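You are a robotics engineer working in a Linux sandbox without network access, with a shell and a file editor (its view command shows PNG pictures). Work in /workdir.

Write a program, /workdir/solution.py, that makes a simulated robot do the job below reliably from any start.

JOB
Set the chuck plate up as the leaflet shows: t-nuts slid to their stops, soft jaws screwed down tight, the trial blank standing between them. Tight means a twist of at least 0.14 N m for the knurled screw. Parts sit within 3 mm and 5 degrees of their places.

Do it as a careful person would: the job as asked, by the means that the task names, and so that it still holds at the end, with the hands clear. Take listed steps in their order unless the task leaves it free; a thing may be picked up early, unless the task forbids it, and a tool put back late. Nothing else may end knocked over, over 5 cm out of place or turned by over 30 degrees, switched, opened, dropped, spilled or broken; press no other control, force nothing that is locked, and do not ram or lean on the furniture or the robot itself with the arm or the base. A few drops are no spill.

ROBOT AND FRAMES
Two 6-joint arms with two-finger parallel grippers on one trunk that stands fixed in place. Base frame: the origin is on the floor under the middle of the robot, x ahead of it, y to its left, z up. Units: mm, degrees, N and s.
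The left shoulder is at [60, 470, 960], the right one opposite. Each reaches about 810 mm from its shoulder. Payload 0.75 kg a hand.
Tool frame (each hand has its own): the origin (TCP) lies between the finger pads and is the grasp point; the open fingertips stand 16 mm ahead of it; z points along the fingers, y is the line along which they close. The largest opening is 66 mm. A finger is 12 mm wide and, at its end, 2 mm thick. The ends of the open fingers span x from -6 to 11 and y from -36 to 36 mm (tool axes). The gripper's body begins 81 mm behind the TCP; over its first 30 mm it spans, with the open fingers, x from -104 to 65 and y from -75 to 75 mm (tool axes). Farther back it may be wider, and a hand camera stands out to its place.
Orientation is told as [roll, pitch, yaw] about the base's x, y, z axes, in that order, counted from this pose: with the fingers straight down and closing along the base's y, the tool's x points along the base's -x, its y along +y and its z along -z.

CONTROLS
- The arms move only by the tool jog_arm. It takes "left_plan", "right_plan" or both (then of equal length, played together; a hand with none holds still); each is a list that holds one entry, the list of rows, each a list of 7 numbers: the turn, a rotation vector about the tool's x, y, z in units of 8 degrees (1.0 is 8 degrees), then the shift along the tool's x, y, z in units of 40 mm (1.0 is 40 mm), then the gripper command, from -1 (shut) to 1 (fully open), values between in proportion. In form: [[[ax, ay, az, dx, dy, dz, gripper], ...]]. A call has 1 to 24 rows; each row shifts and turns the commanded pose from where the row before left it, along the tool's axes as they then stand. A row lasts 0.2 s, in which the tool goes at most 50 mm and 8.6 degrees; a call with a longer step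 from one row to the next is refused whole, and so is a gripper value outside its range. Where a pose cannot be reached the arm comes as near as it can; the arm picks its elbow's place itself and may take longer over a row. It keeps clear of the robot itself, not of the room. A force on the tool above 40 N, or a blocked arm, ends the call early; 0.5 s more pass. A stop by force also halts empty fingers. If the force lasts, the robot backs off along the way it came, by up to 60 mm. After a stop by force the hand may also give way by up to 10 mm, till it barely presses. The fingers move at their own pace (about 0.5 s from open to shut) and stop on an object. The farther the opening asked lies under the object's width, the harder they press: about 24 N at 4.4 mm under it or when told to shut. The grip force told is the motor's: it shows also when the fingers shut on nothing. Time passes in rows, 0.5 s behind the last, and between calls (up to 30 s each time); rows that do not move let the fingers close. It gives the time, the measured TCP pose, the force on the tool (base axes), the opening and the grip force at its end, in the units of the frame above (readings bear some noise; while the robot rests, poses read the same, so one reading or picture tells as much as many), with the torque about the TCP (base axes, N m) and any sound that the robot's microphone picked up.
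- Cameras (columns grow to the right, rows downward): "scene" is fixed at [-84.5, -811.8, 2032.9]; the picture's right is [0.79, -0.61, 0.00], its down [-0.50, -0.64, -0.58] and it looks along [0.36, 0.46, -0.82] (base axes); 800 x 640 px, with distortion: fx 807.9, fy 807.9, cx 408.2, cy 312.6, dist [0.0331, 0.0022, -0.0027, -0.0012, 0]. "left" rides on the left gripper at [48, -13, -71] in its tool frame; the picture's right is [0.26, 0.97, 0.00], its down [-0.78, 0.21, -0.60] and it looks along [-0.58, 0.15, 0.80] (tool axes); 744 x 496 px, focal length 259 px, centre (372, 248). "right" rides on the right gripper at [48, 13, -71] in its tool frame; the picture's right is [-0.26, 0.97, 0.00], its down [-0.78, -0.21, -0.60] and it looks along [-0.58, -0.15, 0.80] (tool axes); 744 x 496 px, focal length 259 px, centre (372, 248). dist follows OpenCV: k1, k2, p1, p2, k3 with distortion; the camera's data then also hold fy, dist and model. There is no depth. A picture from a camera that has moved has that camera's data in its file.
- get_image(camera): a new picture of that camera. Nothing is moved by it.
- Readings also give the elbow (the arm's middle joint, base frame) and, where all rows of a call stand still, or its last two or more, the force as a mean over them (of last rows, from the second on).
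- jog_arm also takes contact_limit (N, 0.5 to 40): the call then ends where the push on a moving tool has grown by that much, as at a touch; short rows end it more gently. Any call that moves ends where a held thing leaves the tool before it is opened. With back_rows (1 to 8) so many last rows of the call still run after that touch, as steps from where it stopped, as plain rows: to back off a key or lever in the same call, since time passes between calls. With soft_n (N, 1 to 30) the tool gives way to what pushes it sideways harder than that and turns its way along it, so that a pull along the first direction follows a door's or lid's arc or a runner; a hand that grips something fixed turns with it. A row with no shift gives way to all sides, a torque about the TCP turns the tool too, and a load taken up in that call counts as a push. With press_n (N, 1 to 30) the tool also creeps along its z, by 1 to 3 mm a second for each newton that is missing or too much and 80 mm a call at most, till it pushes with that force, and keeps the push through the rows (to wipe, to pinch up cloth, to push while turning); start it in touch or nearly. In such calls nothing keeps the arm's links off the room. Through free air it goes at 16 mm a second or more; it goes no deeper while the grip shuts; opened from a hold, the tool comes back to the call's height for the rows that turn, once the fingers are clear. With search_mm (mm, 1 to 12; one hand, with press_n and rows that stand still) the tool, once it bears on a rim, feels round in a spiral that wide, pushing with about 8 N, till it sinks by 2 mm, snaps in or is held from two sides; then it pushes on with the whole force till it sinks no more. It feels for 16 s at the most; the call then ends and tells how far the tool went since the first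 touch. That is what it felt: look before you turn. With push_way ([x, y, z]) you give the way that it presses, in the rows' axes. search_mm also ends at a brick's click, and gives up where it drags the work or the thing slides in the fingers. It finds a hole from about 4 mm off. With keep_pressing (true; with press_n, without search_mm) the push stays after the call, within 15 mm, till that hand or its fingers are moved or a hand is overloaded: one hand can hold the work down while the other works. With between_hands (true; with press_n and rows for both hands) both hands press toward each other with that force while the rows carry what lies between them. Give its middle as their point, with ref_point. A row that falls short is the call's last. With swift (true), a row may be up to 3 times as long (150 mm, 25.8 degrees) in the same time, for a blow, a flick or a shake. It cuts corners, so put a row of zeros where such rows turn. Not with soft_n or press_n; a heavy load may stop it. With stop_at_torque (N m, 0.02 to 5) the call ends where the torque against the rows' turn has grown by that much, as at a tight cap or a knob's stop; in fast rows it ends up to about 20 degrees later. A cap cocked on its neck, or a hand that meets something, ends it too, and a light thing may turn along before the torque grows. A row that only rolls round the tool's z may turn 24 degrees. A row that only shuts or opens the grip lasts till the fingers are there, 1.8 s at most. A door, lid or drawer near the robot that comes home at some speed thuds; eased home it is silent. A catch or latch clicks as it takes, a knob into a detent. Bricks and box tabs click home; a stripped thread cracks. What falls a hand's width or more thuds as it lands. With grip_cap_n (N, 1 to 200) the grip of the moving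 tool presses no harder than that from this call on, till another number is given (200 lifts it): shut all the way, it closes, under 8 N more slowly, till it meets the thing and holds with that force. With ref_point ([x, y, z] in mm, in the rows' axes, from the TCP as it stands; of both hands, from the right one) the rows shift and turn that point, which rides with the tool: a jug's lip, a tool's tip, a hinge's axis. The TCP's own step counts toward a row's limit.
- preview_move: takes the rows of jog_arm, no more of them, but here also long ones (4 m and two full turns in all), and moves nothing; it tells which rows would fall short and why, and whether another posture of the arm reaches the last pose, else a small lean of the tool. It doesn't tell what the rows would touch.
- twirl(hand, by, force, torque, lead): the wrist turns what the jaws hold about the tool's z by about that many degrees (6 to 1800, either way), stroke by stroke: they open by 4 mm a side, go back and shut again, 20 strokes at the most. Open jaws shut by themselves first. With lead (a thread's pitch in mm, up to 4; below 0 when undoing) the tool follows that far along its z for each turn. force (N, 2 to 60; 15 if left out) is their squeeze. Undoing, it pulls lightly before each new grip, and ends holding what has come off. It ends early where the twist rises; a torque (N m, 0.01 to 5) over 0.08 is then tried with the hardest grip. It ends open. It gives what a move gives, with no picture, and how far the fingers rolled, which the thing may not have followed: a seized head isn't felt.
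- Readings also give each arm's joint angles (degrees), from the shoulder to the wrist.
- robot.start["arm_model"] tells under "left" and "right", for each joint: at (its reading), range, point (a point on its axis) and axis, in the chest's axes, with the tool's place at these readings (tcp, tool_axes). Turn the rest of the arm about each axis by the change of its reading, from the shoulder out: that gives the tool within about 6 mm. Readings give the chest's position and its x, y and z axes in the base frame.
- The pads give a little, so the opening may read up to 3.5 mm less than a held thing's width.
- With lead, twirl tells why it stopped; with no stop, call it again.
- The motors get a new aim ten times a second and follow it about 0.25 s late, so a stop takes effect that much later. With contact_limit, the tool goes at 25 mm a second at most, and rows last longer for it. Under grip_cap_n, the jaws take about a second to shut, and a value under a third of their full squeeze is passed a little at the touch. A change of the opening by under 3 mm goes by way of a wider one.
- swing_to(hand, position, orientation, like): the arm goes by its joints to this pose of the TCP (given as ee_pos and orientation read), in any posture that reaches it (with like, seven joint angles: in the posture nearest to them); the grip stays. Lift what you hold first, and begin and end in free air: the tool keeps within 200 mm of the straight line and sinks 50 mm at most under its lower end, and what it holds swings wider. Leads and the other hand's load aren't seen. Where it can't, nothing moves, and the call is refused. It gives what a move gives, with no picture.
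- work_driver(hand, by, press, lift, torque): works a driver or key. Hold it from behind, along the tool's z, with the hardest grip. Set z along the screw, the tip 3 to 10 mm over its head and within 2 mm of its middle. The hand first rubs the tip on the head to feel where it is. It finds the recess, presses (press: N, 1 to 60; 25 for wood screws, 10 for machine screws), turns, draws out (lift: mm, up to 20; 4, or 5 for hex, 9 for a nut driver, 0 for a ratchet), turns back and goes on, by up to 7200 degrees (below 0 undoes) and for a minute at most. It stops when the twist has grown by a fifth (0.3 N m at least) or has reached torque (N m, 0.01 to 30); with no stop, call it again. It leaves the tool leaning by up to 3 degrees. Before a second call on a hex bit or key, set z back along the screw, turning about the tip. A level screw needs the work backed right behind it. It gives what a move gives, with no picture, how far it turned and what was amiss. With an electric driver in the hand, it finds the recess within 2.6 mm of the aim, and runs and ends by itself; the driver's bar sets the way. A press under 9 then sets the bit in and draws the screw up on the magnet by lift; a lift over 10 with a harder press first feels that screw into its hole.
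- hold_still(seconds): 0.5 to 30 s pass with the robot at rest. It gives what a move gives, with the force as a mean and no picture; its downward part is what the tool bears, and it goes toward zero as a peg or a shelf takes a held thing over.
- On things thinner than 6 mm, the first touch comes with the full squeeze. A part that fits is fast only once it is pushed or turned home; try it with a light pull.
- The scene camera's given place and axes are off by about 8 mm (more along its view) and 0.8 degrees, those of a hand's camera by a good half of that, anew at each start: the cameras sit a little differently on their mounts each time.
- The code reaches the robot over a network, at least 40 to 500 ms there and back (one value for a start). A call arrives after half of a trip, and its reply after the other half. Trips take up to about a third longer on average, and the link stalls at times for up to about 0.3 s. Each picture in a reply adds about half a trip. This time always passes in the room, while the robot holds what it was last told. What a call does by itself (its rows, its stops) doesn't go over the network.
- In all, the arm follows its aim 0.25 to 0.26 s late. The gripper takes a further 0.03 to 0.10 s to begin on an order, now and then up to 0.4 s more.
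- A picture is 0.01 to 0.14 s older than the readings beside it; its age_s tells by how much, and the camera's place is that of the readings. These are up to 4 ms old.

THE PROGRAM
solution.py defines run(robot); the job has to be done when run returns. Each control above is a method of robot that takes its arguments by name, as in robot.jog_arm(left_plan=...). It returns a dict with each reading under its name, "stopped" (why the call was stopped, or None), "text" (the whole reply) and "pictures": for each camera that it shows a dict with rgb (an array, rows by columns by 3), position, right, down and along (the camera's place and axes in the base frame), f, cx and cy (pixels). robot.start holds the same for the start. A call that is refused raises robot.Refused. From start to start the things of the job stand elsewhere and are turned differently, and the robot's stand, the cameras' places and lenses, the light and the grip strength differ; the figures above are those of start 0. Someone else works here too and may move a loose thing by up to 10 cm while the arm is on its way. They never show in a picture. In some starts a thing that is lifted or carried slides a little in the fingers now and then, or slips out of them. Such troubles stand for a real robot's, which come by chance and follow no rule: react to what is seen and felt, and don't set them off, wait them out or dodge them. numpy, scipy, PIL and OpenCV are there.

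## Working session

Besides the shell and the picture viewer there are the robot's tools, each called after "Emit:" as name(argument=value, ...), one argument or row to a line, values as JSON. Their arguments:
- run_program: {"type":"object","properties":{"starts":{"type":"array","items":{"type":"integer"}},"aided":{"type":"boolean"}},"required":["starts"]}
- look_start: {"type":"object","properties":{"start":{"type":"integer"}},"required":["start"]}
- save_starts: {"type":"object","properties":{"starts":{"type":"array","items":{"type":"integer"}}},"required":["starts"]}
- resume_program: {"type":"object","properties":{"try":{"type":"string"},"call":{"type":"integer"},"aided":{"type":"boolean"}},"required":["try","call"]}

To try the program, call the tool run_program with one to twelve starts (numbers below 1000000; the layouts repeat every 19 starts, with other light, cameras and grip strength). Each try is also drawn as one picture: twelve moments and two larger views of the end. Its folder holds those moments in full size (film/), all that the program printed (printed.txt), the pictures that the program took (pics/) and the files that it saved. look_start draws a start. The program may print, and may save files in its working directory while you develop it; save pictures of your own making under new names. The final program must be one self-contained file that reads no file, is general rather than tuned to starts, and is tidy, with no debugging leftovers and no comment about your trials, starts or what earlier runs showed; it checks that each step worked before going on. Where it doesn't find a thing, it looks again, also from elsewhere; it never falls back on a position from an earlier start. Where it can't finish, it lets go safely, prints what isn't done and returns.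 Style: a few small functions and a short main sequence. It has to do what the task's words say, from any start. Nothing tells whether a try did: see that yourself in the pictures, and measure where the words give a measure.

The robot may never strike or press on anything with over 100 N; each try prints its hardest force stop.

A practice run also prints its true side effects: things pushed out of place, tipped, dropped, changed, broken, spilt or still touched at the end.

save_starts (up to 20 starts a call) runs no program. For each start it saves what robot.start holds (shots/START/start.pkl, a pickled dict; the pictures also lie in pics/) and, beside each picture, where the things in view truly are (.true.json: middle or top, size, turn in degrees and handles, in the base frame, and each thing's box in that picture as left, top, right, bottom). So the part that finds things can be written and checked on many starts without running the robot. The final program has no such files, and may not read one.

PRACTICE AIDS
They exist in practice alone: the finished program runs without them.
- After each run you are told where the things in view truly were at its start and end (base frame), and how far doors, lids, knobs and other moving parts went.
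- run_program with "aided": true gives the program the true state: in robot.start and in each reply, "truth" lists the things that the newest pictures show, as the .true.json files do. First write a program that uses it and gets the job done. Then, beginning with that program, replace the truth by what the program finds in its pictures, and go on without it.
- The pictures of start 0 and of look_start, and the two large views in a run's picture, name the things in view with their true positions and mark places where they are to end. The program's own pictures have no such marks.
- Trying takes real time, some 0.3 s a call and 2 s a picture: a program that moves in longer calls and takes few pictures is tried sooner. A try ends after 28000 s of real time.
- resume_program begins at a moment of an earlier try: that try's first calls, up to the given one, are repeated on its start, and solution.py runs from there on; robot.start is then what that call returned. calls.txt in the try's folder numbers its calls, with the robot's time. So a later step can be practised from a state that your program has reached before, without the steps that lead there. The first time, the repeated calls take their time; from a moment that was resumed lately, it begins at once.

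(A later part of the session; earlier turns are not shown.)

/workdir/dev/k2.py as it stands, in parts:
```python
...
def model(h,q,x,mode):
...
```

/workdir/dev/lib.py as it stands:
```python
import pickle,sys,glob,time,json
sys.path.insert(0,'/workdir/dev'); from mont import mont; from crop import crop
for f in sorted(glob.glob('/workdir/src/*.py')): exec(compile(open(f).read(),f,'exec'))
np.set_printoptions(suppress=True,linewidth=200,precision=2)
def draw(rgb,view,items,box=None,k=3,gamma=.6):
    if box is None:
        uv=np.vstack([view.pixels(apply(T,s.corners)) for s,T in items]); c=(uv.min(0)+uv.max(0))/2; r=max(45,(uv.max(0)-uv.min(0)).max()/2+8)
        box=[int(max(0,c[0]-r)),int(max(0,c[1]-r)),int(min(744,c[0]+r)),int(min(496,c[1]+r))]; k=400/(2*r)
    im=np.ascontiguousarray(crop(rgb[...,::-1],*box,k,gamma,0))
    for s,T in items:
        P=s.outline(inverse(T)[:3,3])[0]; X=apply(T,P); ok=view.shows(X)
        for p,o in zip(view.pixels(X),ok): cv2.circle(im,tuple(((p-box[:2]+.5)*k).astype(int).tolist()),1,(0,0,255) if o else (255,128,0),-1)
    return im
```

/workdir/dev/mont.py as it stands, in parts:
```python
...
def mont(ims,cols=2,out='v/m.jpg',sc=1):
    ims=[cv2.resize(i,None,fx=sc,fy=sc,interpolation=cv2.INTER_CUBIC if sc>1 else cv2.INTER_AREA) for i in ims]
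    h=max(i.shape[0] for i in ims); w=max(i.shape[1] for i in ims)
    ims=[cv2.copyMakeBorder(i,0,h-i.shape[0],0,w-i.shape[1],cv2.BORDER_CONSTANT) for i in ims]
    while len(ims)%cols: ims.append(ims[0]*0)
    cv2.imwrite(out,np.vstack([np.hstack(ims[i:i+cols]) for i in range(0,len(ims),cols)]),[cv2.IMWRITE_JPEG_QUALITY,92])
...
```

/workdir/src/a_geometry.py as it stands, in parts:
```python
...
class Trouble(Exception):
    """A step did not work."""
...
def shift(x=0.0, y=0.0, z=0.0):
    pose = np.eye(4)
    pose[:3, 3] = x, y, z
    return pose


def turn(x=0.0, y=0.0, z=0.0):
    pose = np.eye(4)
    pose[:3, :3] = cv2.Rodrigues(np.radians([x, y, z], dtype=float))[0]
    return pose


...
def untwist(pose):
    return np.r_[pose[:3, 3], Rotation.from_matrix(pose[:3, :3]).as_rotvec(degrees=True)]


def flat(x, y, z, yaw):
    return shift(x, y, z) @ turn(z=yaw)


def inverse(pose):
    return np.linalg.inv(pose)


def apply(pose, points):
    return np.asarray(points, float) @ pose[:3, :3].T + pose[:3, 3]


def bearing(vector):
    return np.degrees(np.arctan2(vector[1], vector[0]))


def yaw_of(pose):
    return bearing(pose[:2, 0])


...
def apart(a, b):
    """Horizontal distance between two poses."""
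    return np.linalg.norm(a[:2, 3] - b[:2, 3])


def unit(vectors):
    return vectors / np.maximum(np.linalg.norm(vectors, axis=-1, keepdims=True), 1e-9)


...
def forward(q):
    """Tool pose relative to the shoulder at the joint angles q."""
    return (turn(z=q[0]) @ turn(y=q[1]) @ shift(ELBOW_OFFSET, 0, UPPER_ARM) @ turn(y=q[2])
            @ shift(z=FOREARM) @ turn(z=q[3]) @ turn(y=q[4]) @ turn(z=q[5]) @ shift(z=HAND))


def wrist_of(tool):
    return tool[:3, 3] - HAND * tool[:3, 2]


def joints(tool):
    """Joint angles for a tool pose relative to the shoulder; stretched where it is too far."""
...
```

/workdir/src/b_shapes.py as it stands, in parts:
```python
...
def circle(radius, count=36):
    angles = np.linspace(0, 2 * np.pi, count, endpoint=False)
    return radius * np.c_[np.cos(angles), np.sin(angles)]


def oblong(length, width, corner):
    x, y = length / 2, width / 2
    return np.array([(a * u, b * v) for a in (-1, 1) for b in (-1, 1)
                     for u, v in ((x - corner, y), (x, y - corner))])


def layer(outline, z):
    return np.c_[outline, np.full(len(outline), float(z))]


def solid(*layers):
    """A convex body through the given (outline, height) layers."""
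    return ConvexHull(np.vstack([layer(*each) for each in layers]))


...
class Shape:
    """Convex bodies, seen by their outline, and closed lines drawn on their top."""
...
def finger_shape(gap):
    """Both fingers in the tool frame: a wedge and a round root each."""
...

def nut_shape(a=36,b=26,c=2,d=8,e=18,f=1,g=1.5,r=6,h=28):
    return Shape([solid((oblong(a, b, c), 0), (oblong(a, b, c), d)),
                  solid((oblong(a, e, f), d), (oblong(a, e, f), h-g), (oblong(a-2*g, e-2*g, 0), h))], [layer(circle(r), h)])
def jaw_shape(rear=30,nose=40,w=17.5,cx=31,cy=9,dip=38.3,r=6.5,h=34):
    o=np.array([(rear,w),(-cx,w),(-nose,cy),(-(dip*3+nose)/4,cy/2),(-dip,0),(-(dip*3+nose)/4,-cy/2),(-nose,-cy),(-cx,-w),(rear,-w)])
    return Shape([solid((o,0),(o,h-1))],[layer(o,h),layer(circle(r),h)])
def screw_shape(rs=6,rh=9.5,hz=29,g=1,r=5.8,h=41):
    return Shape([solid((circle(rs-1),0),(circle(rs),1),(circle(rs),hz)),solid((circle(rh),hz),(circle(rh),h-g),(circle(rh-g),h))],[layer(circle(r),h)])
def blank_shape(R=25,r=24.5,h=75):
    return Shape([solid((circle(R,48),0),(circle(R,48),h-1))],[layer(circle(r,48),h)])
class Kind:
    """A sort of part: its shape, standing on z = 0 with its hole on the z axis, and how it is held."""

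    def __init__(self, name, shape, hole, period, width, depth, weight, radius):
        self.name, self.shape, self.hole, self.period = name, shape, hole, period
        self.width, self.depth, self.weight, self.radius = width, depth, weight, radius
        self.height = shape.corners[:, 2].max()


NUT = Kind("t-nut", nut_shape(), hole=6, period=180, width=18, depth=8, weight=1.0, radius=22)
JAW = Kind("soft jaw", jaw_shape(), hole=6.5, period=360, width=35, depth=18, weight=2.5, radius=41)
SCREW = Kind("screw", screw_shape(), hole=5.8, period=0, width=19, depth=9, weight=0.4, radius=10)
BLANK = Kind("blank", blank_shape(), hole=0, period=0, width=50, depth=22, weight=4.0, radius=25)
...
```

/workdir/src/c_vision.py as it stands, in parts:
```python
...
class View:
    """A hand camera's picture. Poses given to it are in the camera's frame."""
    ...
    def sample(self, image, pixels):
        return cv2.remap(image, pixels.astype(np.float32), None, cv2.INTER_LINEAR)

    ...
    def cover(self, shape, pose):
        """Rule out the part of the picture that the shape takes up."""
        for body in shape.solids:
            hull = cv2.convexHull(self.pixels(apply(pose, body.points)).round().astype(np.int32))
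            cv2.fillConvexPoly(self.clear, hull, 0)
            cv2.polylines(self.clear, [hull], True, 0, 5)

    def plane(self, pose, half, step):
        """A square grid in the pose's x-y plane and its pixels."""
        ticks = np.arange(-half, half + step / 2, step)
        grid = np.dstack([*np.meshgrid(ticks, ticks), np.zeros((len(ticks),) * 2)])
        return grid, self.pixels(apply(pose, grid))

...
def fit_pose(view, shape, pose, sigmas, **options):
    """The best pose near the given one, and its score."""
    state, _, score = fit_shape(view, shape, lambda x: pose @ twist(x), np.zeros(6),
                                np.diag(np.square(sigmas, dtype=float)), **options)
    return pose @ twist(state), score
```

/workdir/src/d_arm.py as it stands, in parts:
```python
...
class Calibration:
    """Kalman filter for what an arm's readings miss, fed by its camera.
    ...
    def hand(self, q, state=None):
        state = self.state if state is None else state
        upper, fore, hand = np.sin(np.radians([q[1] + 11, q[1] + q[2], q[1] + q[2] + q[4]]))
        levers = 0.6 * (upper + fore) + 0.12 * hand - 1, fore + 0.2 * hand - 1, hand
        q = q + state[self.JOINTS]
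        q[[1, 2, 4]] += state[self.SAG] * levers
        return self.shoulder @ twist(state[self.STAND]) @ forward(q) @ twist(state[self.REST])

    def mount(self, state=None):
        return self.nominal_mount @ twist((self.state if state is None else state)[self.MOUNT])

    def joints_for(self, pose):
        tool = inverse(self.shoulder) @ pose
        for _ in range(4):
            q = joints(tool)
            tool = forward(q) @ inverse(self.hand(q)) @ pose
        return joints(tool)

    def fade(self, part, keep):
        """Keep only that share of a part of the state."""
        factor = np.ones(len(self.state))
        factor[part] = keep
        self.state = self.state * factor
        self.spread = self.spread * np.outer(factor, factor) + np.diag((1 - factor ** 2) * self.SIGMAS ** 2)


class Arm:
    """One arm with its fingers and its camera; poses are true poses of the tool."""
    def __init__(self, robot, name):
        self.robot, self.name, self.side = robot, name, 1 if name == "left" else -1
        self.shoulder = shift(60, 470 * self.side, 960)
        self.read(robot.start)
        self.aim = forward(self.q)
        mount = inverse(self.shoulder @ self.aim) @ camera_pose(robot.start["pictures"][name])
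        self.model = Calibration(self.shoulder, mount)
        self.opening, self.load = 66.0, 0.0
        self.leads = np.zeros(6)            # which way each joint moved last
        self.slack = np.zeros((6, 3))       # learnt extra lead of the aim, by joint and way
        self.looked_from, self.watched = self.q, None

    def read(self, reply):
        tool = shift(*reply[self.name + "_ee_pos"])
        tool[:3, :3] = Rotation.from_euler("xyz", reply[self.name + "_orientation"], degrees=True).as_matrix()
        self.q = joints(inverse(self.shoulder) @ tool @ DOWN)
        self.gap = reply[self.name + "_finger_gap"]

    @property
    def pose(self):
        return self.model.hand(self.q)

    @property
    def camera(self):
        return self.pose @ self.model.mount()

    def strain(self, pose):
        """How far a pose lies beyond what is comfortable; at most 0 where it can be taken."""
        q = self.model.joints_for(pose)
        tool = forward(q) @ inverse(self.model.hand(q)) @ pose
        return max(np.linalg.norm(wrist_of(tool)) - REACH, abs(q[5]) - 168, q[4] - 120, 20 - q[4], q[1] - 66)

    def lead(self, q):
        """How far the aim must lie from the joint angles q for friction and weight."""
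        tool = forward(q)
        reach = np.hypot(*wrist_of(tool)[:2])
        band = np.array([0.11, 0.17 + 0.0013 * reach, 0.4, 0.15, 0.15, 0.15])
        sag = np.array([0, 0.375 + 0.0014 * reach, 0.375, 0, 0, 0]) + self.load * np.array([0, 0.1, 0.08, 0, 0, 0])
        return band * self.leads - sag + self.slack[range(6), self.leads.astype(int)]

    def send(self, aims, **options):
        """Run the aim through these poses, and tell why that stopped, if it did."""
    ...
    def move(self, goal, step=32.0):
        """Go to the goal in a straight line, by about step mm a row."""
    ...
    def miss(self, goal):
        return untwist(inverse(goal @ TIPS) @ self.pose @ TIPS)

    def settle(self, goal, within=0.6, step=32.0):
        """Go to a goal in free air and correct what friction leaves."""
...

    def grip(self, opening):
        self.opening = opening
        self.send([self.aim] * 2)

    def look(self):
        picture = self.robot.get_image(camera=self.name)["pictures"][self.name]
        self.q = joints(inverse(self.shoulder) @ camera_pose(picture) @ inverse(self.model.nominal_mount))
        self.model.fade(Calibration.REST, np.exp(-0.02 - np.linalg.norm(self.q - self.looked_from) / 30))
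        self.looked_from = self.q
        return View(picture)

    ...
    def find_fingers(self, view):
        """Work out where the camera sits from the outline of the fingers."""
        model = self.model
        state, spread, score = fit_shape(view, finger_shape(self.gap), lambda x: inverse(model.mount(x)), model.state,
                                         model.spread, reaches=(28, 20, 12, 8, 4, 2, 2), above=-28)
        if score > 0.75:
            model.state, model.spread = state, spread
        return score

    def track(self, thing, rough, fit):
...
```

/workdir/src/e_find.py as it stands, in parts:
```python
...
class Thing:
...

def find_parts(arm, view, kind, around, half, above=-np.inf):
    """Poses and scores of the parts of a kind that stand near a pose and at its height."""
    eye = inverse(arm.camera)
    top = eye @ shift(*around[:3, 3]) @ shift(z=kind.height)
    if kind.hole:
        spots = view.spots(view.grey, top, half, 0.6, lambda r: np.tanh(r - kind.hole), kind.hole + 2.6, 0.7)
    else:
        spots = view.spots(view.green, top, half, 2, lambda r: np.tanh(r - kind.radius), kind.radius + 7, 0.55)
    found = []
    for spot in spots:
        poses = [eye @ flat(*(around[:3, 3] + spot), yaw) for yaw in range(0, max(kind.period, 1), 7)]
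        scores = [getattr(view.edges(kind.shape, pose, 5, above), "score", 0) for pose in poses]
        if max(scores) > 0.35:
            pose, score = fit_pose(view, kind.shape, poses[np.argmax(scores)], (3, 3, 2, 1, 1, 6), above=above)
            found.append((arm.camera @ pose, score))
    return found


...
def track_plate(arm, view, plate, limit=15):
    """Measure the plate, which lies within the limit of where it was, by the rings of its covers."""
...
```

```bash
cd /workdir; cat > dev/t4.py <<'E'
exec(open('dev/lib.py').read())
import inspect
OBS=pickle.load(open('dev/pobs.pkl','rb'))
ims=[]
for name,fn,free in(('t-nut',nut_shape,'a b c d e f g r'),('soft jaw',jaw_shape,'rear nose w cx cy dip r'),('knurled screw',screw_shape,'rh hz g r h'),('trial blank',blank_shape,'R r h')):
    par={k:float(v.default) for k,v in inspect.signature(fn).parameters.items()}
    O=[]
    for o in OBS:
        if o[0]==name and np.linalg.norm(o[4][:3,3])<190:
            v=View(o[2]); v.clear=o[3]; O.append([v,o[4],o[2]['rgb']])
    O=O[:22]; ab=20 if 'screw' in name else -9
    def total(par,refit=False):
        S=fn(**par); tot=0
        for o in O:
            T,sc=fit_pose(o[0],S,o[1],(3,3,.3,.1,.1,4),reaches=(3,2) if refit else (2,),above=ab); tot+=sc
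            if refit: o.append(T); o[1]=o[1]@flat(*untwist(inverse(o[1])@T)[[0,1]],0,untwist(inverse(o[1])@T)[5])
        return tot/len(O)
    for step in(.6,.4,.25,.15):
        total(par,True); best=total(par)
        for k in free.split():
            for d in(step,-step):
                moved=False
                while True:
                    p=dict(par); p[k]+=d; t=total(p) if p[k]>0 else 0
                    if t>best: best=t; par=p; moved=True
                    else: break
                if moved: break
        print(name,len(O),round(best,3),{k:round(v,2) for k,v in par.items()},flush=True)
    total(par,True)
    for o in O[1:12:3]: ims.append(draw(o[2],o[0],[(fn(**par),o[-1])]))
mont(ims,4)
E
time python3 dev/t4.py
```

```text
t-nut 9 0.834 {'a': 35.4, 'b': 25.4, 'c': 2.0, 'd': 9.8, 'e': 18.0, 'f': 1.6, 'g': 0.9, 'r': 6.0, 'h': 28.0}
t-nut 9 0.854 {'a': 35.4, 'b': 25.0, 'c': 2.0, 'd': 10.6, 'e': 18.0, 'f': 1.6, 'g': 0.9, 'r': 6.4, 'h': 28.0}
t-nut 9 0.874 {'a': 35.4, 'b': 24.75, 'c': 2.25, 'd': 10.6, 'e': 18.0, 'f': 1.35, 'g': 0.9, 'r': 6.15, 'h': 28.0}
t-nut 9 0.876 {'a': 35.25, 'b': 24.9, 'c': 2.25, 'd': 10.75, 'e': 18.0, 'f': 1.35, 'g': 0.9, 'r': 6.15, 'h': 28.0}
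soft jaw 10 0.752 {'rear': 29.4, 'nose': 38.8, 'w': 16.9, 'cx': 31.0, 'cy': 9.0, 'dip': 37.7, 'r': 6.5, 'h': 34.0}
soft jaw 10 0.797 {'rear': 29.4, 'nose': 38.4, 'w': 17.3, 'cx': 31.0, 'cy': 8.6, 'dip': 37.7, 'r': 6.5, 'h': 34.0}
soft jaw 10 0.827 {'rear': 29.4, 'nose': 38.65, 'w': 17.05, 'cx': 31.0, 'cy': 8.35, 'dip': 37.7, 'r': 6.5, 'h': 34.0}
soft jaw 10 0.828 {'rear': 29.4, 'nose': 38.65, 'w': 17.05, 'cx': 31.15, 'cy': 8.35, 'dip': 37.7, 'r': 6.5, 'h': 34.0}
knurled screw 10 0.759 {'rs': 6.0, 'rh': 9.5, 'hz': 30.2, 'g': 2.2, 'r': 5.8, 'h': 39.8}
knurled screw 10 0.93 {'rs': 6.0, 'rh': 9.5, 'hz': 28.2, 'g': 1.4, 'r': 5.8, 'h': 39.4}
knurled screw 10 0.932 {'rs': 6.0, 'rh': 9.5, 'hz': 27.95, 'g': 1.4, 'r': 5.8, 'h': 39.15}
knurled screw 10 0.936 {'rs': 6.0, 'rh': 9.5, 'hz': 27.65, 'g': 1.4, 'r': 5.8, 'h': 39.15}
trial blank 3 0.814 {'R': 25.0, 'r': 23.9, 'h': 75.0}
trial blank 3 0.814 {'R': 25.0, 'r': 23.9, 'h': 75.0}
trial blank 3 0.817 {'R': 25.0, 'r': 23.9, 'h': 74.75}
trial blank 3 0.821 {'R': 25.0, 'r': 24.05, 'h': 74.6}
real	0m17.676s
user	0m17.506s
sys	0m0.338s
```

View /workdir/v/m.jpg

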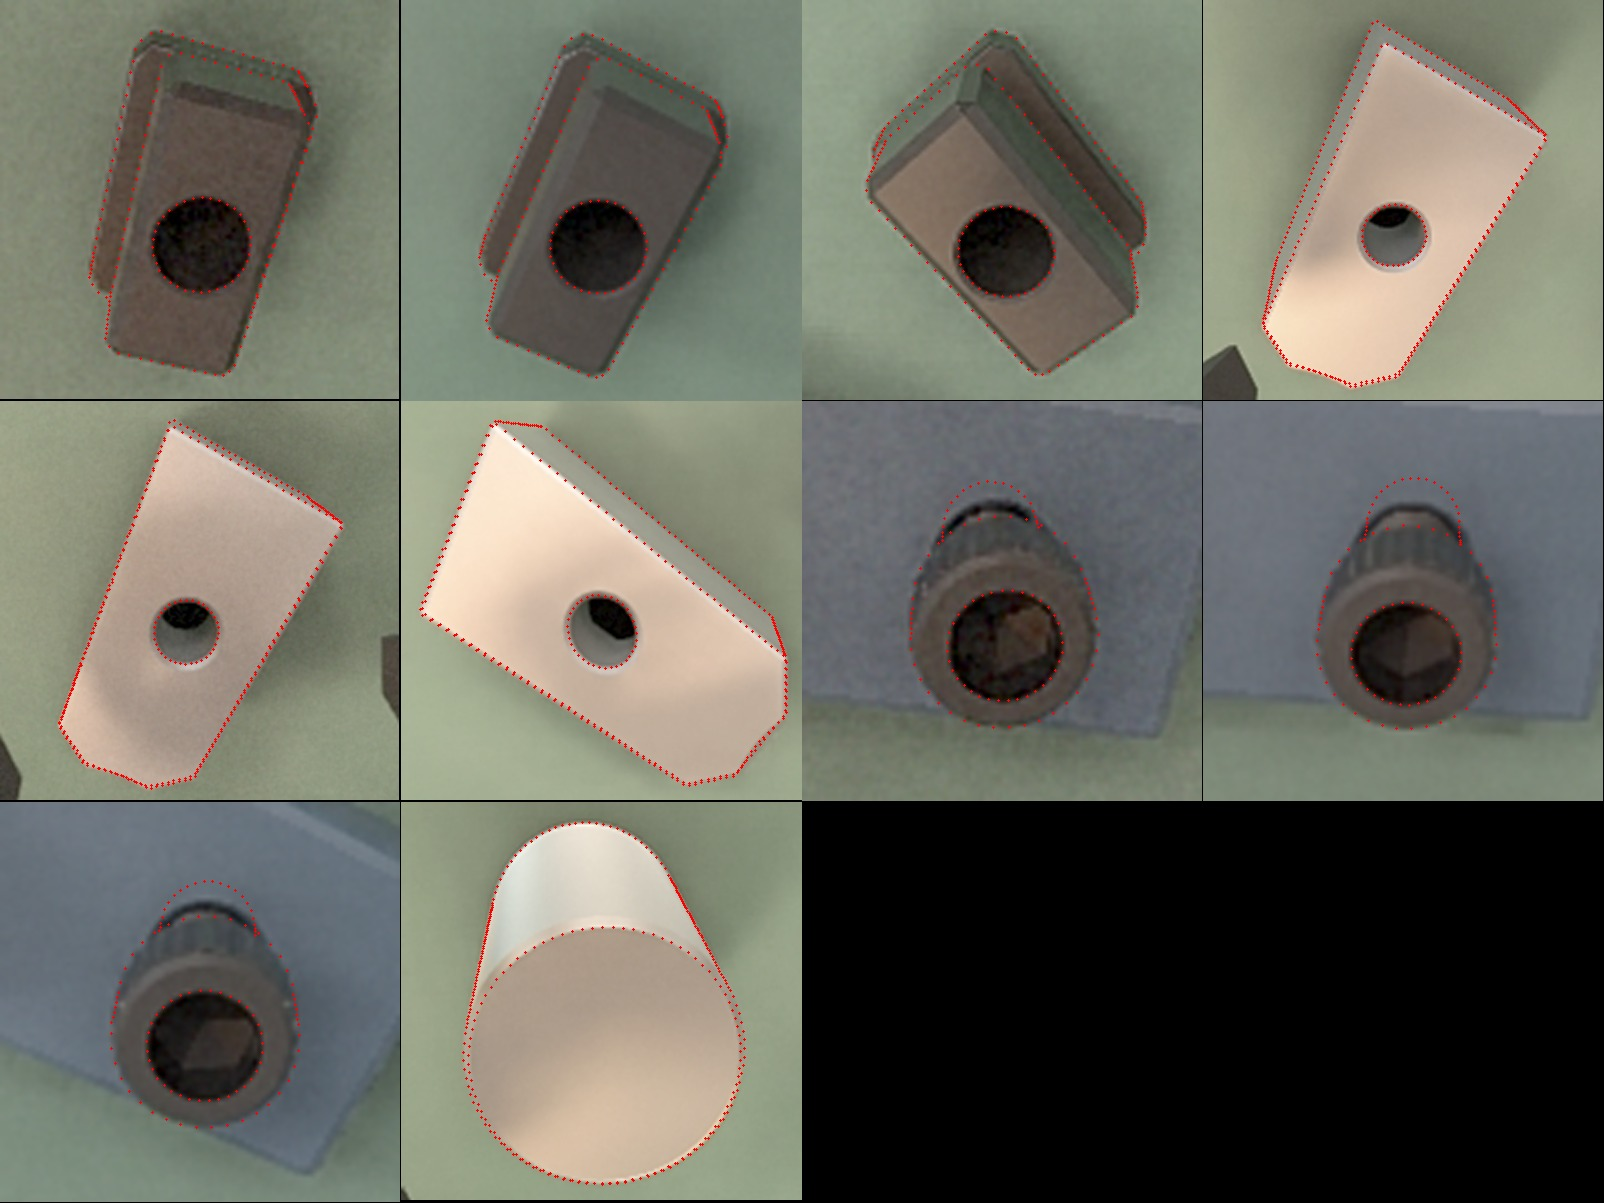

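```bash
cd /workdir; cat > dev/t5.py <<'E'
exec(open('dev/lib.py').read())
OBS=pickle.load(open('dev/pobs.pkl','rb'))
SH={'t-nut':nut_shape(35.3,25,2.2,10.6,18,1.35,.9,6.15),'soft jaw':jaw_shape(),'knurled screw':screw_shape(6,9.5,28.5,1.4,5.8,41),'trial blank':blank_shape(25,24.2)}
for n,S in SH.items():
    out=[]
    for o in OBS:
        if o[0]==n:
            v=View(o[2]); v.clear=o[3]; T,sc=fit_pose(v,S,o[4],(5,5,30,.2,.2,4),reaches=(4,3,2,2,2),above=26 if 'scr' in n else -9); d=untwist(inverse(o[4])@T)
            e=inverse(o[4])[:3,3]-[0,0,S.corners[:,2].max()]
            if np.hypot(*e[:2])<e[2]*.7: out.append((e[2].round(),d[2].round(1),round(sc,2)))
    print(n,np.array(sorted(out)).T)
for t in json.load(open('shots/3/pics/000_scene.true.json')): print(t)
E
python3 dev/t5.py
```

```text
t-nut [[106.   107.   108.   108.   108.   108.   109.   109.   111.   182.   184.   184.   185.   185.   185.   187.   187.   187.   188.   189.   189.   189.   199.  ]
 [ -1.5    0.1   -0.7   -0.2   -0.1    0.3   -0.1    0.6    0.5    0.7   -0.3    0.5    0.6    1.     1.     0.6    0.8    1.     2.1   -1.8    0.7    1.3    1.7 ]
 [  0.89   0.89   0.89   0.86   0.89   0.9    0.9    0.87   0.86   0.91   0.91   0.83   0.95   0.8    0.9    0.92   0.9    0.94   0.86   0.83   0.83   0.89   0.88]]
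soft jaw [[106.   107.   107.   111.   111.   113.   114.   116.   116.   180.   180.   180.   182.   185.   185.   186.   186.   187.   190.  ]
 [ -1.9   -2.1   -2.1   -1.7   -1.6   -3.    -2.8   -3.2   -3.1   -3.1   -2.7   -2.7   -3.    -4.    -3.9   -3.6   -2.8   -4.1   -3.7 ]
 [  0.89   0.73   0.86   0.89   0.88   0.86   0.85   0.82   0.84   0.85   0.87   0.93   0.79   0.83   0.85   0.92   0.87   0.92   0.94]]
knurled screw [[107.   107.   107.   109.   110.   171.   176.   176.   177.   177.   177.   178.   178.   178.   181.   181.   181.  ]
 [ -3.1   -3.1   -2.7   -2.5   -2.4   -5.9   -3.8   -2.9   -5.5   -4.6   -3.6   -4.8   -3.9   -1.6   -5.4   -3.3   -3.1 ]
 [  0.93   0.93   0.92   0.95   0.93   0.94   0.94   0.93   0.93   0.96   0.95   0.93   0.97   0.92   0.88   0.94   0.92]]
trial blank [[104.   106.   116.   139.   156.   159.   170.  ]
 [ -1.    -0.3   -0.8   -0.4   -1.     0.1   -0.1 ]
 [  0.82   0.86   0.77   0.83   0.86   0.87   0.87]]
time_s
things
```

```bash
cd /workdir; python3 - <<'E'
s=open('src/b_shapes.py').read()
i=s.index("def nut_shape"); j=s.index("class Kind")
s=s[:i]+'''def nut_shape():
    flange, neck = oblong(35.5, 25.2, 2.2), oblong(35.5, 18, 1.4)
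    return Shape([solid((flange, 0), (flange, 10.4)), solid((neck, 1), (neck, 27), (oblong(33.5, 16, 0), 28))],
                 [layer(circle(6.15), 28)])


def jaw_shape():
    side = np.array([(29.5, 17.15), (-31.2, 17.15), (-38.9, 8.4), (-38.1, 4.2)])
    outline = np.vstack([side, side[::-1] * (1, -1)])
    return Shape([solid((outline, 0), (outline, 33))], [layer(outline, 34), layer(circle(6.6), 34)])


def screw_shape():
    return Shape([solid((circle(5), 0), (circle(6), 1), (circle(6), 31)),
                  solid((circle(9.35), 29), (circle(9.35), 39.7), (circle(8), 41))], [layer(circle(5.7), 41)])


def blank_shape():
    return Shape([solid((circle(25, 48), 0), (circle(25, 48), 74))], [layer(circle(24.1, 48), 75)])


'''+s[j:]
s=s.replace('''    def __init__(self, name, shape, hole, period, width, depth, weight, radius):
        self.name, self.shape, self.hole, self.period = name, shape, hole, period
''','''    def __init__(self, name, shape, hole, period, width, depth, weight, radius, base=TABLE, hidden=-1):
        self.name, self.shape, self.hole, self.period = name, shape, hole, period
        self.base, self.hidden = base, hidden
''')
s=s.replace("depth=9, weight=0.4, radius=10)","depth=9, weight=0.4, radius=10,\n             base=744.5, hidden=27)")
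open('src/b_shapes.py','w').write(s)
E
cat > src/f_bench.py <<'E'
# ---------------------------------------------------------------- the bench

def tool_pose(x, y, z, heading, lean=0.0):
    """Tool pose with the fingertips at a point, leaning them towards the heading."""
    return flat(x, y, z, heading) @ turn(y=-lean) @ DOWN @ inverse(TIPS)


def drawn_in(arm, pose):
    """The pose, moved towards the shoulder as far as the arm needs it."""
    inward = shift(*4 * unit((arm.shoulder - pose)[:2, 3]))
    for _ in range(80):
        if arm.overreach(pose) <= 0:
            break
        pose = inward @ pose
    return pose


def heading_to(arm, pose):
    return bearing((pose - arm.shoulder)[:2, 3])


class Bench:
    """What is known of the table: the mat, the plate, the loose parts and the fitted ones."""
    CELL, CELLS = 4.0, 351

    def __init__(self, robot):
        self.left, self.right = Arm(robot, "left"), Arm(robot, "right")
        self.middle = shift(500, 0, TABLE)
        self.mat = np.zeros((self.CELLS, self.CELLS), bool)
        self.plate = None
        self.loose, self.fitted, self.holder = [], {}, []
        self.surveys = 0

    def other(self, arm):
        return self.right if arm is self.left else self.left

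    def slot(self, number, radius=SEAT, height=FACE):
        return self.plate.pose @ turn(z=120 * number) @ shift(radius, 0, height - FACE)

    def cells(self):
        ticks = (np.arange(self.CELLS) - self.CELLS // 2) * self.CELL
        return np.dstack(np.meshgrid(ticks, ticks)) + self.middle[:2, 3]

    def mat_in(self, view, camera):
        """Which cells of the table a view shows, and which of those as bare mat."""
        grid, pixels = view.plane(inverse(camera) @ self.middle, self.CELL * (self.CELLS // 2), self.CELL)
        away = np.linalg.norm(self.cells() - camera[:2, 3], axis=2)
        seen = (view.sample(view.clear, pixels) > 0) & (away < 1.6 * (camera[2, 3] - TABLE))
        seen &= apply(inverse(camera) @ self.middle, grid)[..., 2] > 1
        return seen, seen & (view.sample(view.mat(), pixels) > 0)

    def note(self, kind, pose):
        """Enter a loose part, unless it is known."""
        if not any(apart(pose, thing.pose) < 22 for thing in self.loose):
            self.loose.append(Thing(kind, flat(*pose[:2, 3], kind.base, yaw_of(pose))))
            if kind is SCREW:
                self.holder.append(pose)


def park(arm):
    arm.travel(tool_pose(300, 420 * arm.side, 960, 0))


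def scan(arm, turn_by=0.0):
    """Pictures of the arm's half of the table, with the joint angles they were taken at."""
    shots = []
    arm.grip(66)
    for x, y in ((260, 390), (400, 390), (530, 390), (520, 130), (400, 130), (260, 130)):
        pose = tool_pose(x, (y - 25) * arm.side + 40 + 3 * turn_by, 930, turn_by, 10)
        arm.travel(drawn_in(arm, pose))
        view = arm.look()
        if not arm.knows_fingers:
            arm.find_fingers(view)
        shots.append((view, arm.q))
    if not arm.knows_fingers:
        raise Trouble(f"the {arm.name} camera does not show its fingers")
    for view, _ in shots:
        view.cover(finger_shape(66), inverse(arm.model.mount()))
    return shots


def plate_candidates(bench, arm, shots):
    """Places where the pictures show a disc of the plate's size on the mat, the likeliest first."""
    seen, mat = (sum(part.astype(np.float32) for part in parts)
                 for parts in zip(*(bench.mat_in(view, arm.camera_at(q)) for view, q in shots)))
    distance = np.hypot(*np.mgrid[-40:41, -40:41]) * bench.CELL
    disc, ring = np.float32(distance < 95), np.float32((distance > 130) & (distance < 160))
    bare, seen = mat / np.maximum(seen, 1), np.float32(seen > 0)
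    score = (cv2.filter2D(bare, -1, ring) / np.maximum(cv2.filter2D(seen, -1, ring), ring.sum() / 2)
             + cv2.filter2D(seen - bare, -1, disc) / np.maximum(cv2.filter2D(seen, -1, disc), disc.sum() / 2))
    peaks = (score == cv2.dilate(score, np.ones((31, 31)))) & (score > 1.3)
    return bench.cells()[peaks][np.argsort(-score[peaks])][:3]


def study_plate(bench, arm, views, limit=15):
    """Look at the plate from several sides (heading, lean, height); gives how many looks found it."""
    found = 0
    for heading, lean, height in views:
        heading += heading_to(arm, bench.plate.pose)
        pose = tool_pose(*bench.plate.pose[:2, 3], height, heading, lean)
        pose = flat(0, 0, 0, heading) @ shift(-(height - FACE) * np.tan(np.radians(lean + 12))) @ turn(z=-heading) @ pose
        arm.travel(drawn_in(arm, pose))
        found += track_plate(arm, arm.view(), bench.plate, 15 if found else limit)
    return found


def find_plate(bench, shots):
    for x, y in plate_candidates(bench, bench.left, shots):
        bench.plate = Thing(None, flat(x, y, FACE, 0))
        if study_plate(bench, bench.left, ((0, 0, 875), (55, 12, 865), (-55, -10, 865), (0, 18, 850)), 60) >= 2:
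            return
    bench.plate = None
    raise Trouble("the plate was not found")


def read_shots(bench, arm, shots):
    """Enter the bare mat and the loose parts that the pictures show."""
    found = []
    for view, q in shots:
        camera = arm.camera_at(q)
        bench.mat |= bench.mat_in(view, camera)[1]
        below = apply(camera, (0, -30, 260))
        for kind in (NUT, JAW, SCREW, BLANK):
            for pose, score in find_parts(camera, view, kind, shift(*below[:2], kind.base), 240, kind.hidden):
                if score > 0.7 and apart(pose, bench.plate.pose) > PLATE_RADIUS:
                    found.append((score - apart(pose, camera) / 2000, kind, pose))
    for _, kind, pose in sorted(found, key=lambda each: -each[0]):
        bench.note(kind, pose)


def survey(bench, arm):
    """Look over the arm's half of the table; each survey looks from other places than the last."""
    park(bench.other(arm))
    shots = scan(arm, (0, 25, -25)[arm.surveys % 3])
    arm.surveys += 1
    if bench.plate is None:
        find_plate(bench, shots)
    elif arm is bench.right and arm.surveys == 1:
        known = bench.plate.pose
        arm.expect(bench.plate)
        study_plate(bench, arm, ((0, 10, 860), (45, 0, 870), (-30, 20, 850)), 50)
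        bench.plate.pose = known
    read_shots(bench, arm, shots)


E
python3 - <<'E'
s=open('/workdir/src/d_arm.py').read()
s=s.replace('''    @property
    def camera(self):
        return self.pose @ self.model.mount()
''','''    @property
    def camera(self):
        return self.camera_at(self.q)

    def camera_at(self, q):
        return self.model.hand(q) @ self.model.mount()
''')
i=s.index("    def strain"); j=s.index("    def lead")
s=s[:i]+'''    def overreach(self, pose):
        """How far the wrist would be beyond its comfortable reach at a pose."""
        q = joints(inverse(self.shoulder) @ pose)
        return np.linalg.norm(wrist_of(forward(q) @ inverse(self.model.hand(q)) @ pose)) - REACH

    def reaches(self, pose):
        q = self.model.joints_for(pose)
        return self.overreach(pose) <= 0 and abs(q[5]) < 168 and 20 < q[4] < 120 and q[1] < 66

'''+s[j:]
s=s.replace("self.looked_from, self.watched = self.q, None","self.looked_from, self.watched = self.q, None\n        self.knows_fingers, self.surveys = False, 0\n        self.thing, self.hold = None, None  # what the hand holds, and its pose in the tool frame")
s=s.replace('''            model.state, model.spread = state, spread
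        return score
''','''            model.state, model.spread, self.knows_fingers = state, spread, True

    def expect(self, thing):
        """Take a thing's pose as known, so that looking at it ties this arm's frame to the other's."""
        part = Calibration.THING
        self.model.fade(part, 0)
        self.model.state[part] = *thing.pose[:2, 3], yaw_of(thing.pose)
        self.model.spread[part, part] = np.diag([2, 2, 0.5]) ** 2
        self.watched = thing
''').replace("if score > 0.75:","if score > 0.85:")
s=s.replace('''    def grip(self''','''    def lowest(self, pose):
        """Height of the lowest point of the fingertips and what they hold, at a pose."""
        points = TIPS[None, :3, 3] if self.thing is None else apply(self.hold, self.thing.kind.shape.corners)
        return apply(pose, points)[:, 2].min()

    def travel(self, goal, above=845.0):
        """Go to a pose, passing over everything lower than the given height."""
        start = self.pose
        if apart(start, goal) > 8 or np.linalg.norm(untwist(inverse(start) @ goal)[3:]) > 10:
            for pose in (start, goal):
                if self.lowest(pose) < above - 3:
                    self.move(drawn_in(self, shift(z=above - self.lowest(pose)) @ pose))
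        self.move(goal)

    def grip(self''')
s=s.replace('''        self.opening = opening
        self.send([self.aim] * 2)''','''        if opening != self.opening:
            self.opening = opening
            self.send([self.aim] * 2)''')
open('/workdir/src/d_arm.py','w').write(s)
s=open('/workdir/src/e_find.py').read()
s=s.replace("def find_parts(arm, view,","def find_parts(camera, view,").replace("eye = inverse(arm.camera)\n    top","eye = inverse(camera)\n    top").replace("found.append((arm.camera @ pose, score))","found.append((camera @ pose, score))")
open('/workdir/src/e_find.py','w').write(s)
s=open('/workdir/src/c_vision.py').read()
s=s.replace('''    def plane(self''','''    def mat(self):
        """Which pixels show the green mat."""
        green = cv2.GaussianBlur(self.green, (0, 0), 1.5)
        level = max(np.percentile(green[self.clear > 0], 85), 0.15)
        light = np.percentile(self.grey[self.clear > 0], 60)
        return np.uint8((green > 0.55 * level) & (self.grey > light - 0.8))

    def plane(self''')
open('/workdir/src/c_vision.py','w').write(s)
E
cat > dev/dbg.py <<'E'


# ======== development wrapper ========
import pickle as _pk, traceback as _tb, time as _time
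_LOG=[]; _TRUTH={}
class _Rec:
    def __init__(s,r): s.r=r; s.start=r.start; s.Refused=r.Refused; s.n=0; s.t=0; s.npic=0; s.truth=r.start.get('truth',[]); s.last=r.start
    def __getattr__(s,k):
        f=getattr(s.r,k)
        def call(**kw):
            rep=f(**kw); s.n+=1; s.t=rep.get('time',s.t)
            d=dict(rep)
            if d.get('pictures'):
                s.npic+=1
                d['pictures']={c:{**p,'rgb':cv2.imencode('.png',p['rgb'])[1].tobytes()} for c,p in d['pictures'].items()}
                s.truth=rep.get('truth',[])
            else: s.last=rep
            _LOG.append((k,kw,d)); return rep
        return call
def _say(*a):
    _OUT.append('[%d %.0fs] '%(_R.n,_R.t)+' '.join(str(x) for x in a))
_OUT=[]
_run=run
def run(robot):
    global _R
    np.set_printoptions(suppress=True,linewidth=200,precision=2)
    _R=_Rec(robot)
    try: _run(_R)
    except Exception: _OUT.append(_tb.format_exc()); print(_tb.format_exc()[-600:])
    _pk.dump((dict(robot.start),_LOG),open('log.pkl','wb')); open('notes.txt','w').write('\n'.join(_OUT)+'\n')
E
cat > dev/m1.py <<'E'
def run(robot):
    bench=Bench(robot)
    survey(bench,bench.left); survey(bench,bench.right)
    _say('plate',untwist(bench.plate.pose))
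    for t in bench.loose: _say(t.kind.name,untwist(t.pose))
    print([sum(t.kind is k for t in bench.loose) for k in (NUT,JAW,SCREW,BLANK)])
    _pk.dump((bench.mat,bench.plate.pose,[(t.kind.name,t.pose) for t in bench.loose]),open('bench.pkl','wb'))
    A=bench.right; rng=np.random.default_rng(0); e=[]
    for i in range(4):
        g=tool_pose(rng.uniform(300,500),rng.uniform(-350,-150),rng.uniform(850,870),rng.uniform(-60,60),0)
        A.travel(g); _say('travel',A.miss(g))
        for k in range(2): A.settle(g,99); _say(' settle',A.miss(g))
        g=shift(z=-20)@g; A.move(g,6); _say(' down',A.miss(g))
        g=g@shift(30); A.move(g,6); _say(' side',A.miss(g)); _say(A.slack.ravel())
E
cat src/*.py dev/m1.py dev/dbg.py > solution.py; python3 -c "exec(open('solution.py').read())"
```

```text
(no output)
```

Emit:
run_program(
  starts=[0,9],
  aided=true,
)

```text
start 0: the program ran to its end; ended at 119 s after 63 calls; force stops 0; side effects: none; picture: runs/010_start0/film.png
truly, at the start (base frame, mm): bare chuck plate middle [555.0, 20.0, 761.0], turned 180.0 degrees; t-nut middle [430.0, 416.0, 754.0], turned -29.0 degrees; soft jaw middle [491.0, -179.0, 757.0], turned 159.0 degrees; t-nut middle [429.0, 338.0, 754.0], turned -36.0 degrees; soft jaw middle [576.0, -259.0, 757.0], turned -142.0 degrees; t-nut middle [420.0, 166.0, 754.0], turned -92.0 degrees; soft jaw middle [475.0, -273.0, 757.0], turned -161.0 degrees; trial blank middle [586.0, -147.0, 777.0], turned 58.0 degrees; knurled screw middle [563.0, 333.0, 765.0], turned -124.0 degrees; knurled screw middle [535.0, 291.0, 765.0], turned -124.0 degrees; knurled screw middle [508.0, 249.0, 765.0], turned -124.0 degrees; screw holder middle [535.0, 291.0, 751.0], turned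 -124.0 degrees
truly, at the end (base frame, mm): bare chuck plate middle [555.0, 20.0, 761.0], turned 180.0 degrees; t-nut middle [430.0, 416.0, 754.0], turned -29.0 degrees; soft jaw middle [491.0, -179.0, 757.0], turned 159.0 degrees; t-nut middle [429.0, 338.0, 754.0], turned -36.0 degrees; soft jaw middle [576.0, -259.0, 757.0], turned -142.0 degrees; t-nut middle [420.0, 166.0, 754.0], turned -92.0 degrees; soft jaw middle [475.0, -273.0, 757.0], turned -161.0 degrees; trial blank middle [586.0, -147.0, 777.0], turned 58.0 degrees; knurled screw middle [563.0, 333.0, 765.0], turned -124.0 degrees; knurled screw middle [535.0, 291.0, 765.0], turned -124.0 degrees; knurled screw middle [508.0, 249.0, 765.0], turned -124.0 degrees; screw holder middle [535.0, 291.0, 751.0], turned -124.0 degrees; green sensor lead middle [483.0, 655.0, 743.0]
[3, 3, 3, 1]

start 9: the program ran to its end; ended at 109 s after 61 calls; force stops 0; side effects: none; picture: runs/010_start9/film.png
truly, at the start (base frame, mm): bare chuck plate middle [555.0, 170.0, 761.0], turned 180.0 degrees; t-nut middle [508.0, 525.0, 754.0], turned -36.0 degrees; soft jaw middle [395.0, 37.0, 757.0], turned 167.0 degrees; t-nut middle [408.0, 313.0, 754.0], turned -17.0 degrees; soft jaw middle [551.0, -94.0, 757.0], turned 176.0 degrees; t-nut middle [497.0, 414.0, 754.0], turned -124.0 degrees; soft jaw middle [511.0, -203.0, 757.0], turned 22.0 degrees; trial blank middle [542.0, -9.0, 777.0], turned 117.0 degrees; knurled screw middle [601.0, 471.0, 765.0], turned -74.0 degrees; knurled screw middle [615.0, 423.0, 765.0], turned -74.0 degrees; knurled screw middle [629.0, 375.0, 765.0], turned -74.0 degrees; green sensor lead middle [483.0, 805.0, 743.0]; red plug middle [581.0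, 876.0, 747.0], turned -90.0 degrees; green plug middle [621.0, 781.0, 746.0], turned -90.0 degrees; green plug middle [621.0, 829.0, 746.0], turned -90.0 degrees
truly, at the end (base frame, mm): bare chuck plate middle [555.0, 170.0, 761.0], turned 180.0 degrees; t-nut middle [508.0, 525.0, 754.0], turned -36.0 degrees; soft jaw middle [395.0, 37.0, 757.0], turned 167.0 degrees; t-nut middle [408.0, 313.0, 754.0], turned -17.0 degrees; soft jaw middle [551.0, -94.0, 757.0], turned 176.0 degrees; t-nut middle [497.0, 414.0, 754.0], turned -124.0 degrees; soft jaw middle [511.0, -203.0, 757.0], turned 22.0 degrees; trial blank middle [542.0, -9.0, 777.0], turned 117.0 degrees; knurled screw middle [601.0, 471.0, 765.0], turned -74.0 degrees; knurled screw middle [615.0, 423.0, 765.0], turned -74.0 degrees; knurled screw middle [629.0, 375.0, 765.0], turned -74.0 degrees; screw holder middle [615.0, 423.0, 751.0], turned -74.0 degrees
[3, 2, 3, 1]
```

```bash
cd /workdir; cat runs/010_start0/notes.txt; cat runs/010_start9/notes.txt | head -12; cat > dev/show.py <<'E'
import pickle,sys,cv2,numpy as np
sys.path.insert(0,'/workdir/dev'); from mont import mont
st,L=pickle.load(open(f'/workdir/runs/{sys.argv[1]}/log.pkl','rb'))
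sel=eval(sys.argv[2]); sc=float(sys.argv[3]); cols=int(sys.argv[4]); box=eval(sys.argv[5]) if len(sys.argv)>5 else (0,0,744,496); ims=[]
for i,(k,kw,rep) in enumerate(L,1):
    if i in sel and rep.get('pictures'):
        p=list(rep['pictures'].values())[0]; im=cv2.imdecode(np.frombuffer(p['rgb'],np.uint8),1)[box[1]:box[3],box[0]:box[2],::-1]; im=(255*(im/255.)**.7).astype(np.uint8).copy()
        im=cv2.resize(im,None,fx=sc,fy=sc,interpolation=cv2.INTER_CUBIC if sc>1 else cv2.INTER_AREA); cv2.putText(im,str(i),(4,18),0,.6,(0,255,255),2); ims.append(im)
mont(ims,cols,'/workdir/v/m.jpg')
E
python3 dev/show.py 010_start9 'range(60)' .5 4
```

```text
[40 72s] plate [560.09  21.07 766.     0.     0.   -59.87]
[40 72s] t-nut [425.67 165.63 740.     0.     0.    88.67]
[40 72s] t-nut [435.72 417.1  740.     0.     0.   150.62]
[40 72s] screw [513.06 250.75 744.5    0.     0.     0.09]
[40 72s] screw [569.52 333.38 744.5    0.     0.     0.26]
[40 72s] screw [541.92 291.32 744.5    0.     0.     0.03]
[40 72s] t-nut [435.84 338.79 740.     0.     0.   143.62]
[40 72s] soft jaw [ 476.91 -274.71  740.     -0.     -0.   -161.14]
[40 72s] soft jaw [ 491.87 -176.77  740.      0.      0.    159.36]
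[40 72s] blank [ 593.9  -145.08  740.      0.      0.      0.31]
[40 72s] soft jaw [ 579.29 -261.49  740.     -0.     -0.   -142.43]
[42 82s] travel [-3.55  1.96 -2.07 -0.37 -0.95  0.06]
[43 83s]  settle [-4.2   0.35 -0.76 -0.06 -1.05 -0.05]
[44 84s]  settle [-3.43 -0.78  0.09  0.14 -0.95 -0.06]
[45 86s]  down [-2.09  1.2  -1.    0.14 -0.65 -0.24]
[46 88s]  side [-2.26  1.74 -1.32 -0.25 -0.39  0.44]
[46 88s] [ 0.   -0.01  0.02  0.    0.06  0.    0.    0.02  0.    0.    0.56  0.    0.    0.04  0.    0.    0.   -0.56]
[48 93s] travel [-0.89 -2.05  1.46  0.46  0.08 -0.28]
[49 94s]  settle [ 0.05 -2.34  1.36  0.45  0.06  0.01]
[50 95s]  settle [-1.36 -0.92 -2.4   0.07 -0.3  -0.47]
[51 97s]  down [-0.16 -0.8   2.    0.08  0.26  0.24]
[52 99s]  side [-0.53 -0.89  1.4   0.03  0.24  0.36]
[52 99s] [ 0.    0.1   0.02  0.    0.06  0.02  0.   -0.05  0.18  0.    0.92  0.    0.   -0.03  0.04  0.   -0.05 -0.28]
[54 104s] travel [-4.28  0.28  0.9  -0.27 -0.88 -0.1 ]
[55 105s]  settle [-1.12 -0.52  1.32 -0.07 -0.38 -0.01]
[56 106s]  settle [ 0.85 -0.73  1.54  0.15  0.1  -0.02]
[57 108s]  down [-4.98  0.34  1.4   0.26 -1.13 -0.48]
[58 110s]  side [-1.13 -0.05  0.99  0.11 -0.33  0.55]
[58 110s] [ 0.    0.06 -0.02  0.    0.01  0.02  0.   -0.05 -0.15  0.    1.11  0.    0.    0.26  0.04  0.   -0.05 -0.42]
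[59 113s] travel [-1.33  0.96 -3.38 -0.49 -0.08  0.35]
[60 114s]  settle [-4.04 -1.83 -0.88  0.12 -0.96 -0.42]
[61 115s]  settle [-0.56  1.62 -1.4  -0.22 -0.18  0.43]
[62 117s]  down [-0.85  0.06 -1.8  -0.14  0.11  0.13]
[63 119s]  side [-2.51 -0.66 -2.89 -0.01 -0.65 -0.4 ]
[63 119s] [ 0.    0.11 -0.02  0.    0.18  0.02  0.   -0.17  0.04  0.    1.12  0.28  0.    0.26  0.32  0.   -0.33 -0.32]
[40 67s] plate [550.02 167.05 766.     0.     0.    59.41]
[40 67s] t-nut [403.19 311.22 740.     0.     0.   161.93]
[40 67s] t-nut [505.72 522.51 740.     0.     0.   142.71]
[40 67s] t-nut [493.18 411.06 740.     0.     0.    55.25]
[40 67s] blank [535.03 -11.72 740.     0.     0.    -0.11]
[40 67s] screw [597.69 468.05 744.5    0.     0.    -0.12]
[40 67s] screw [611.41 419.83 744.5    0.     0.    -0.08]
[40 67s] screw [625.25 370.73 744.5    0.     0.     0.01]
[40 67s] soft jaw [539.15 -95.77 740.     0.     0.   175.03]
[40 67s] soft jaw [ 509.01 -203.35  740.      0.      0.     20.97]
[41 75s] travel [ 3.31  2.23 -4.93 -1.09  0.56 -0.09]
[42 76s]  settle [ 1.67  2.08 -5.74 -0.99  0.67  0.02]
```

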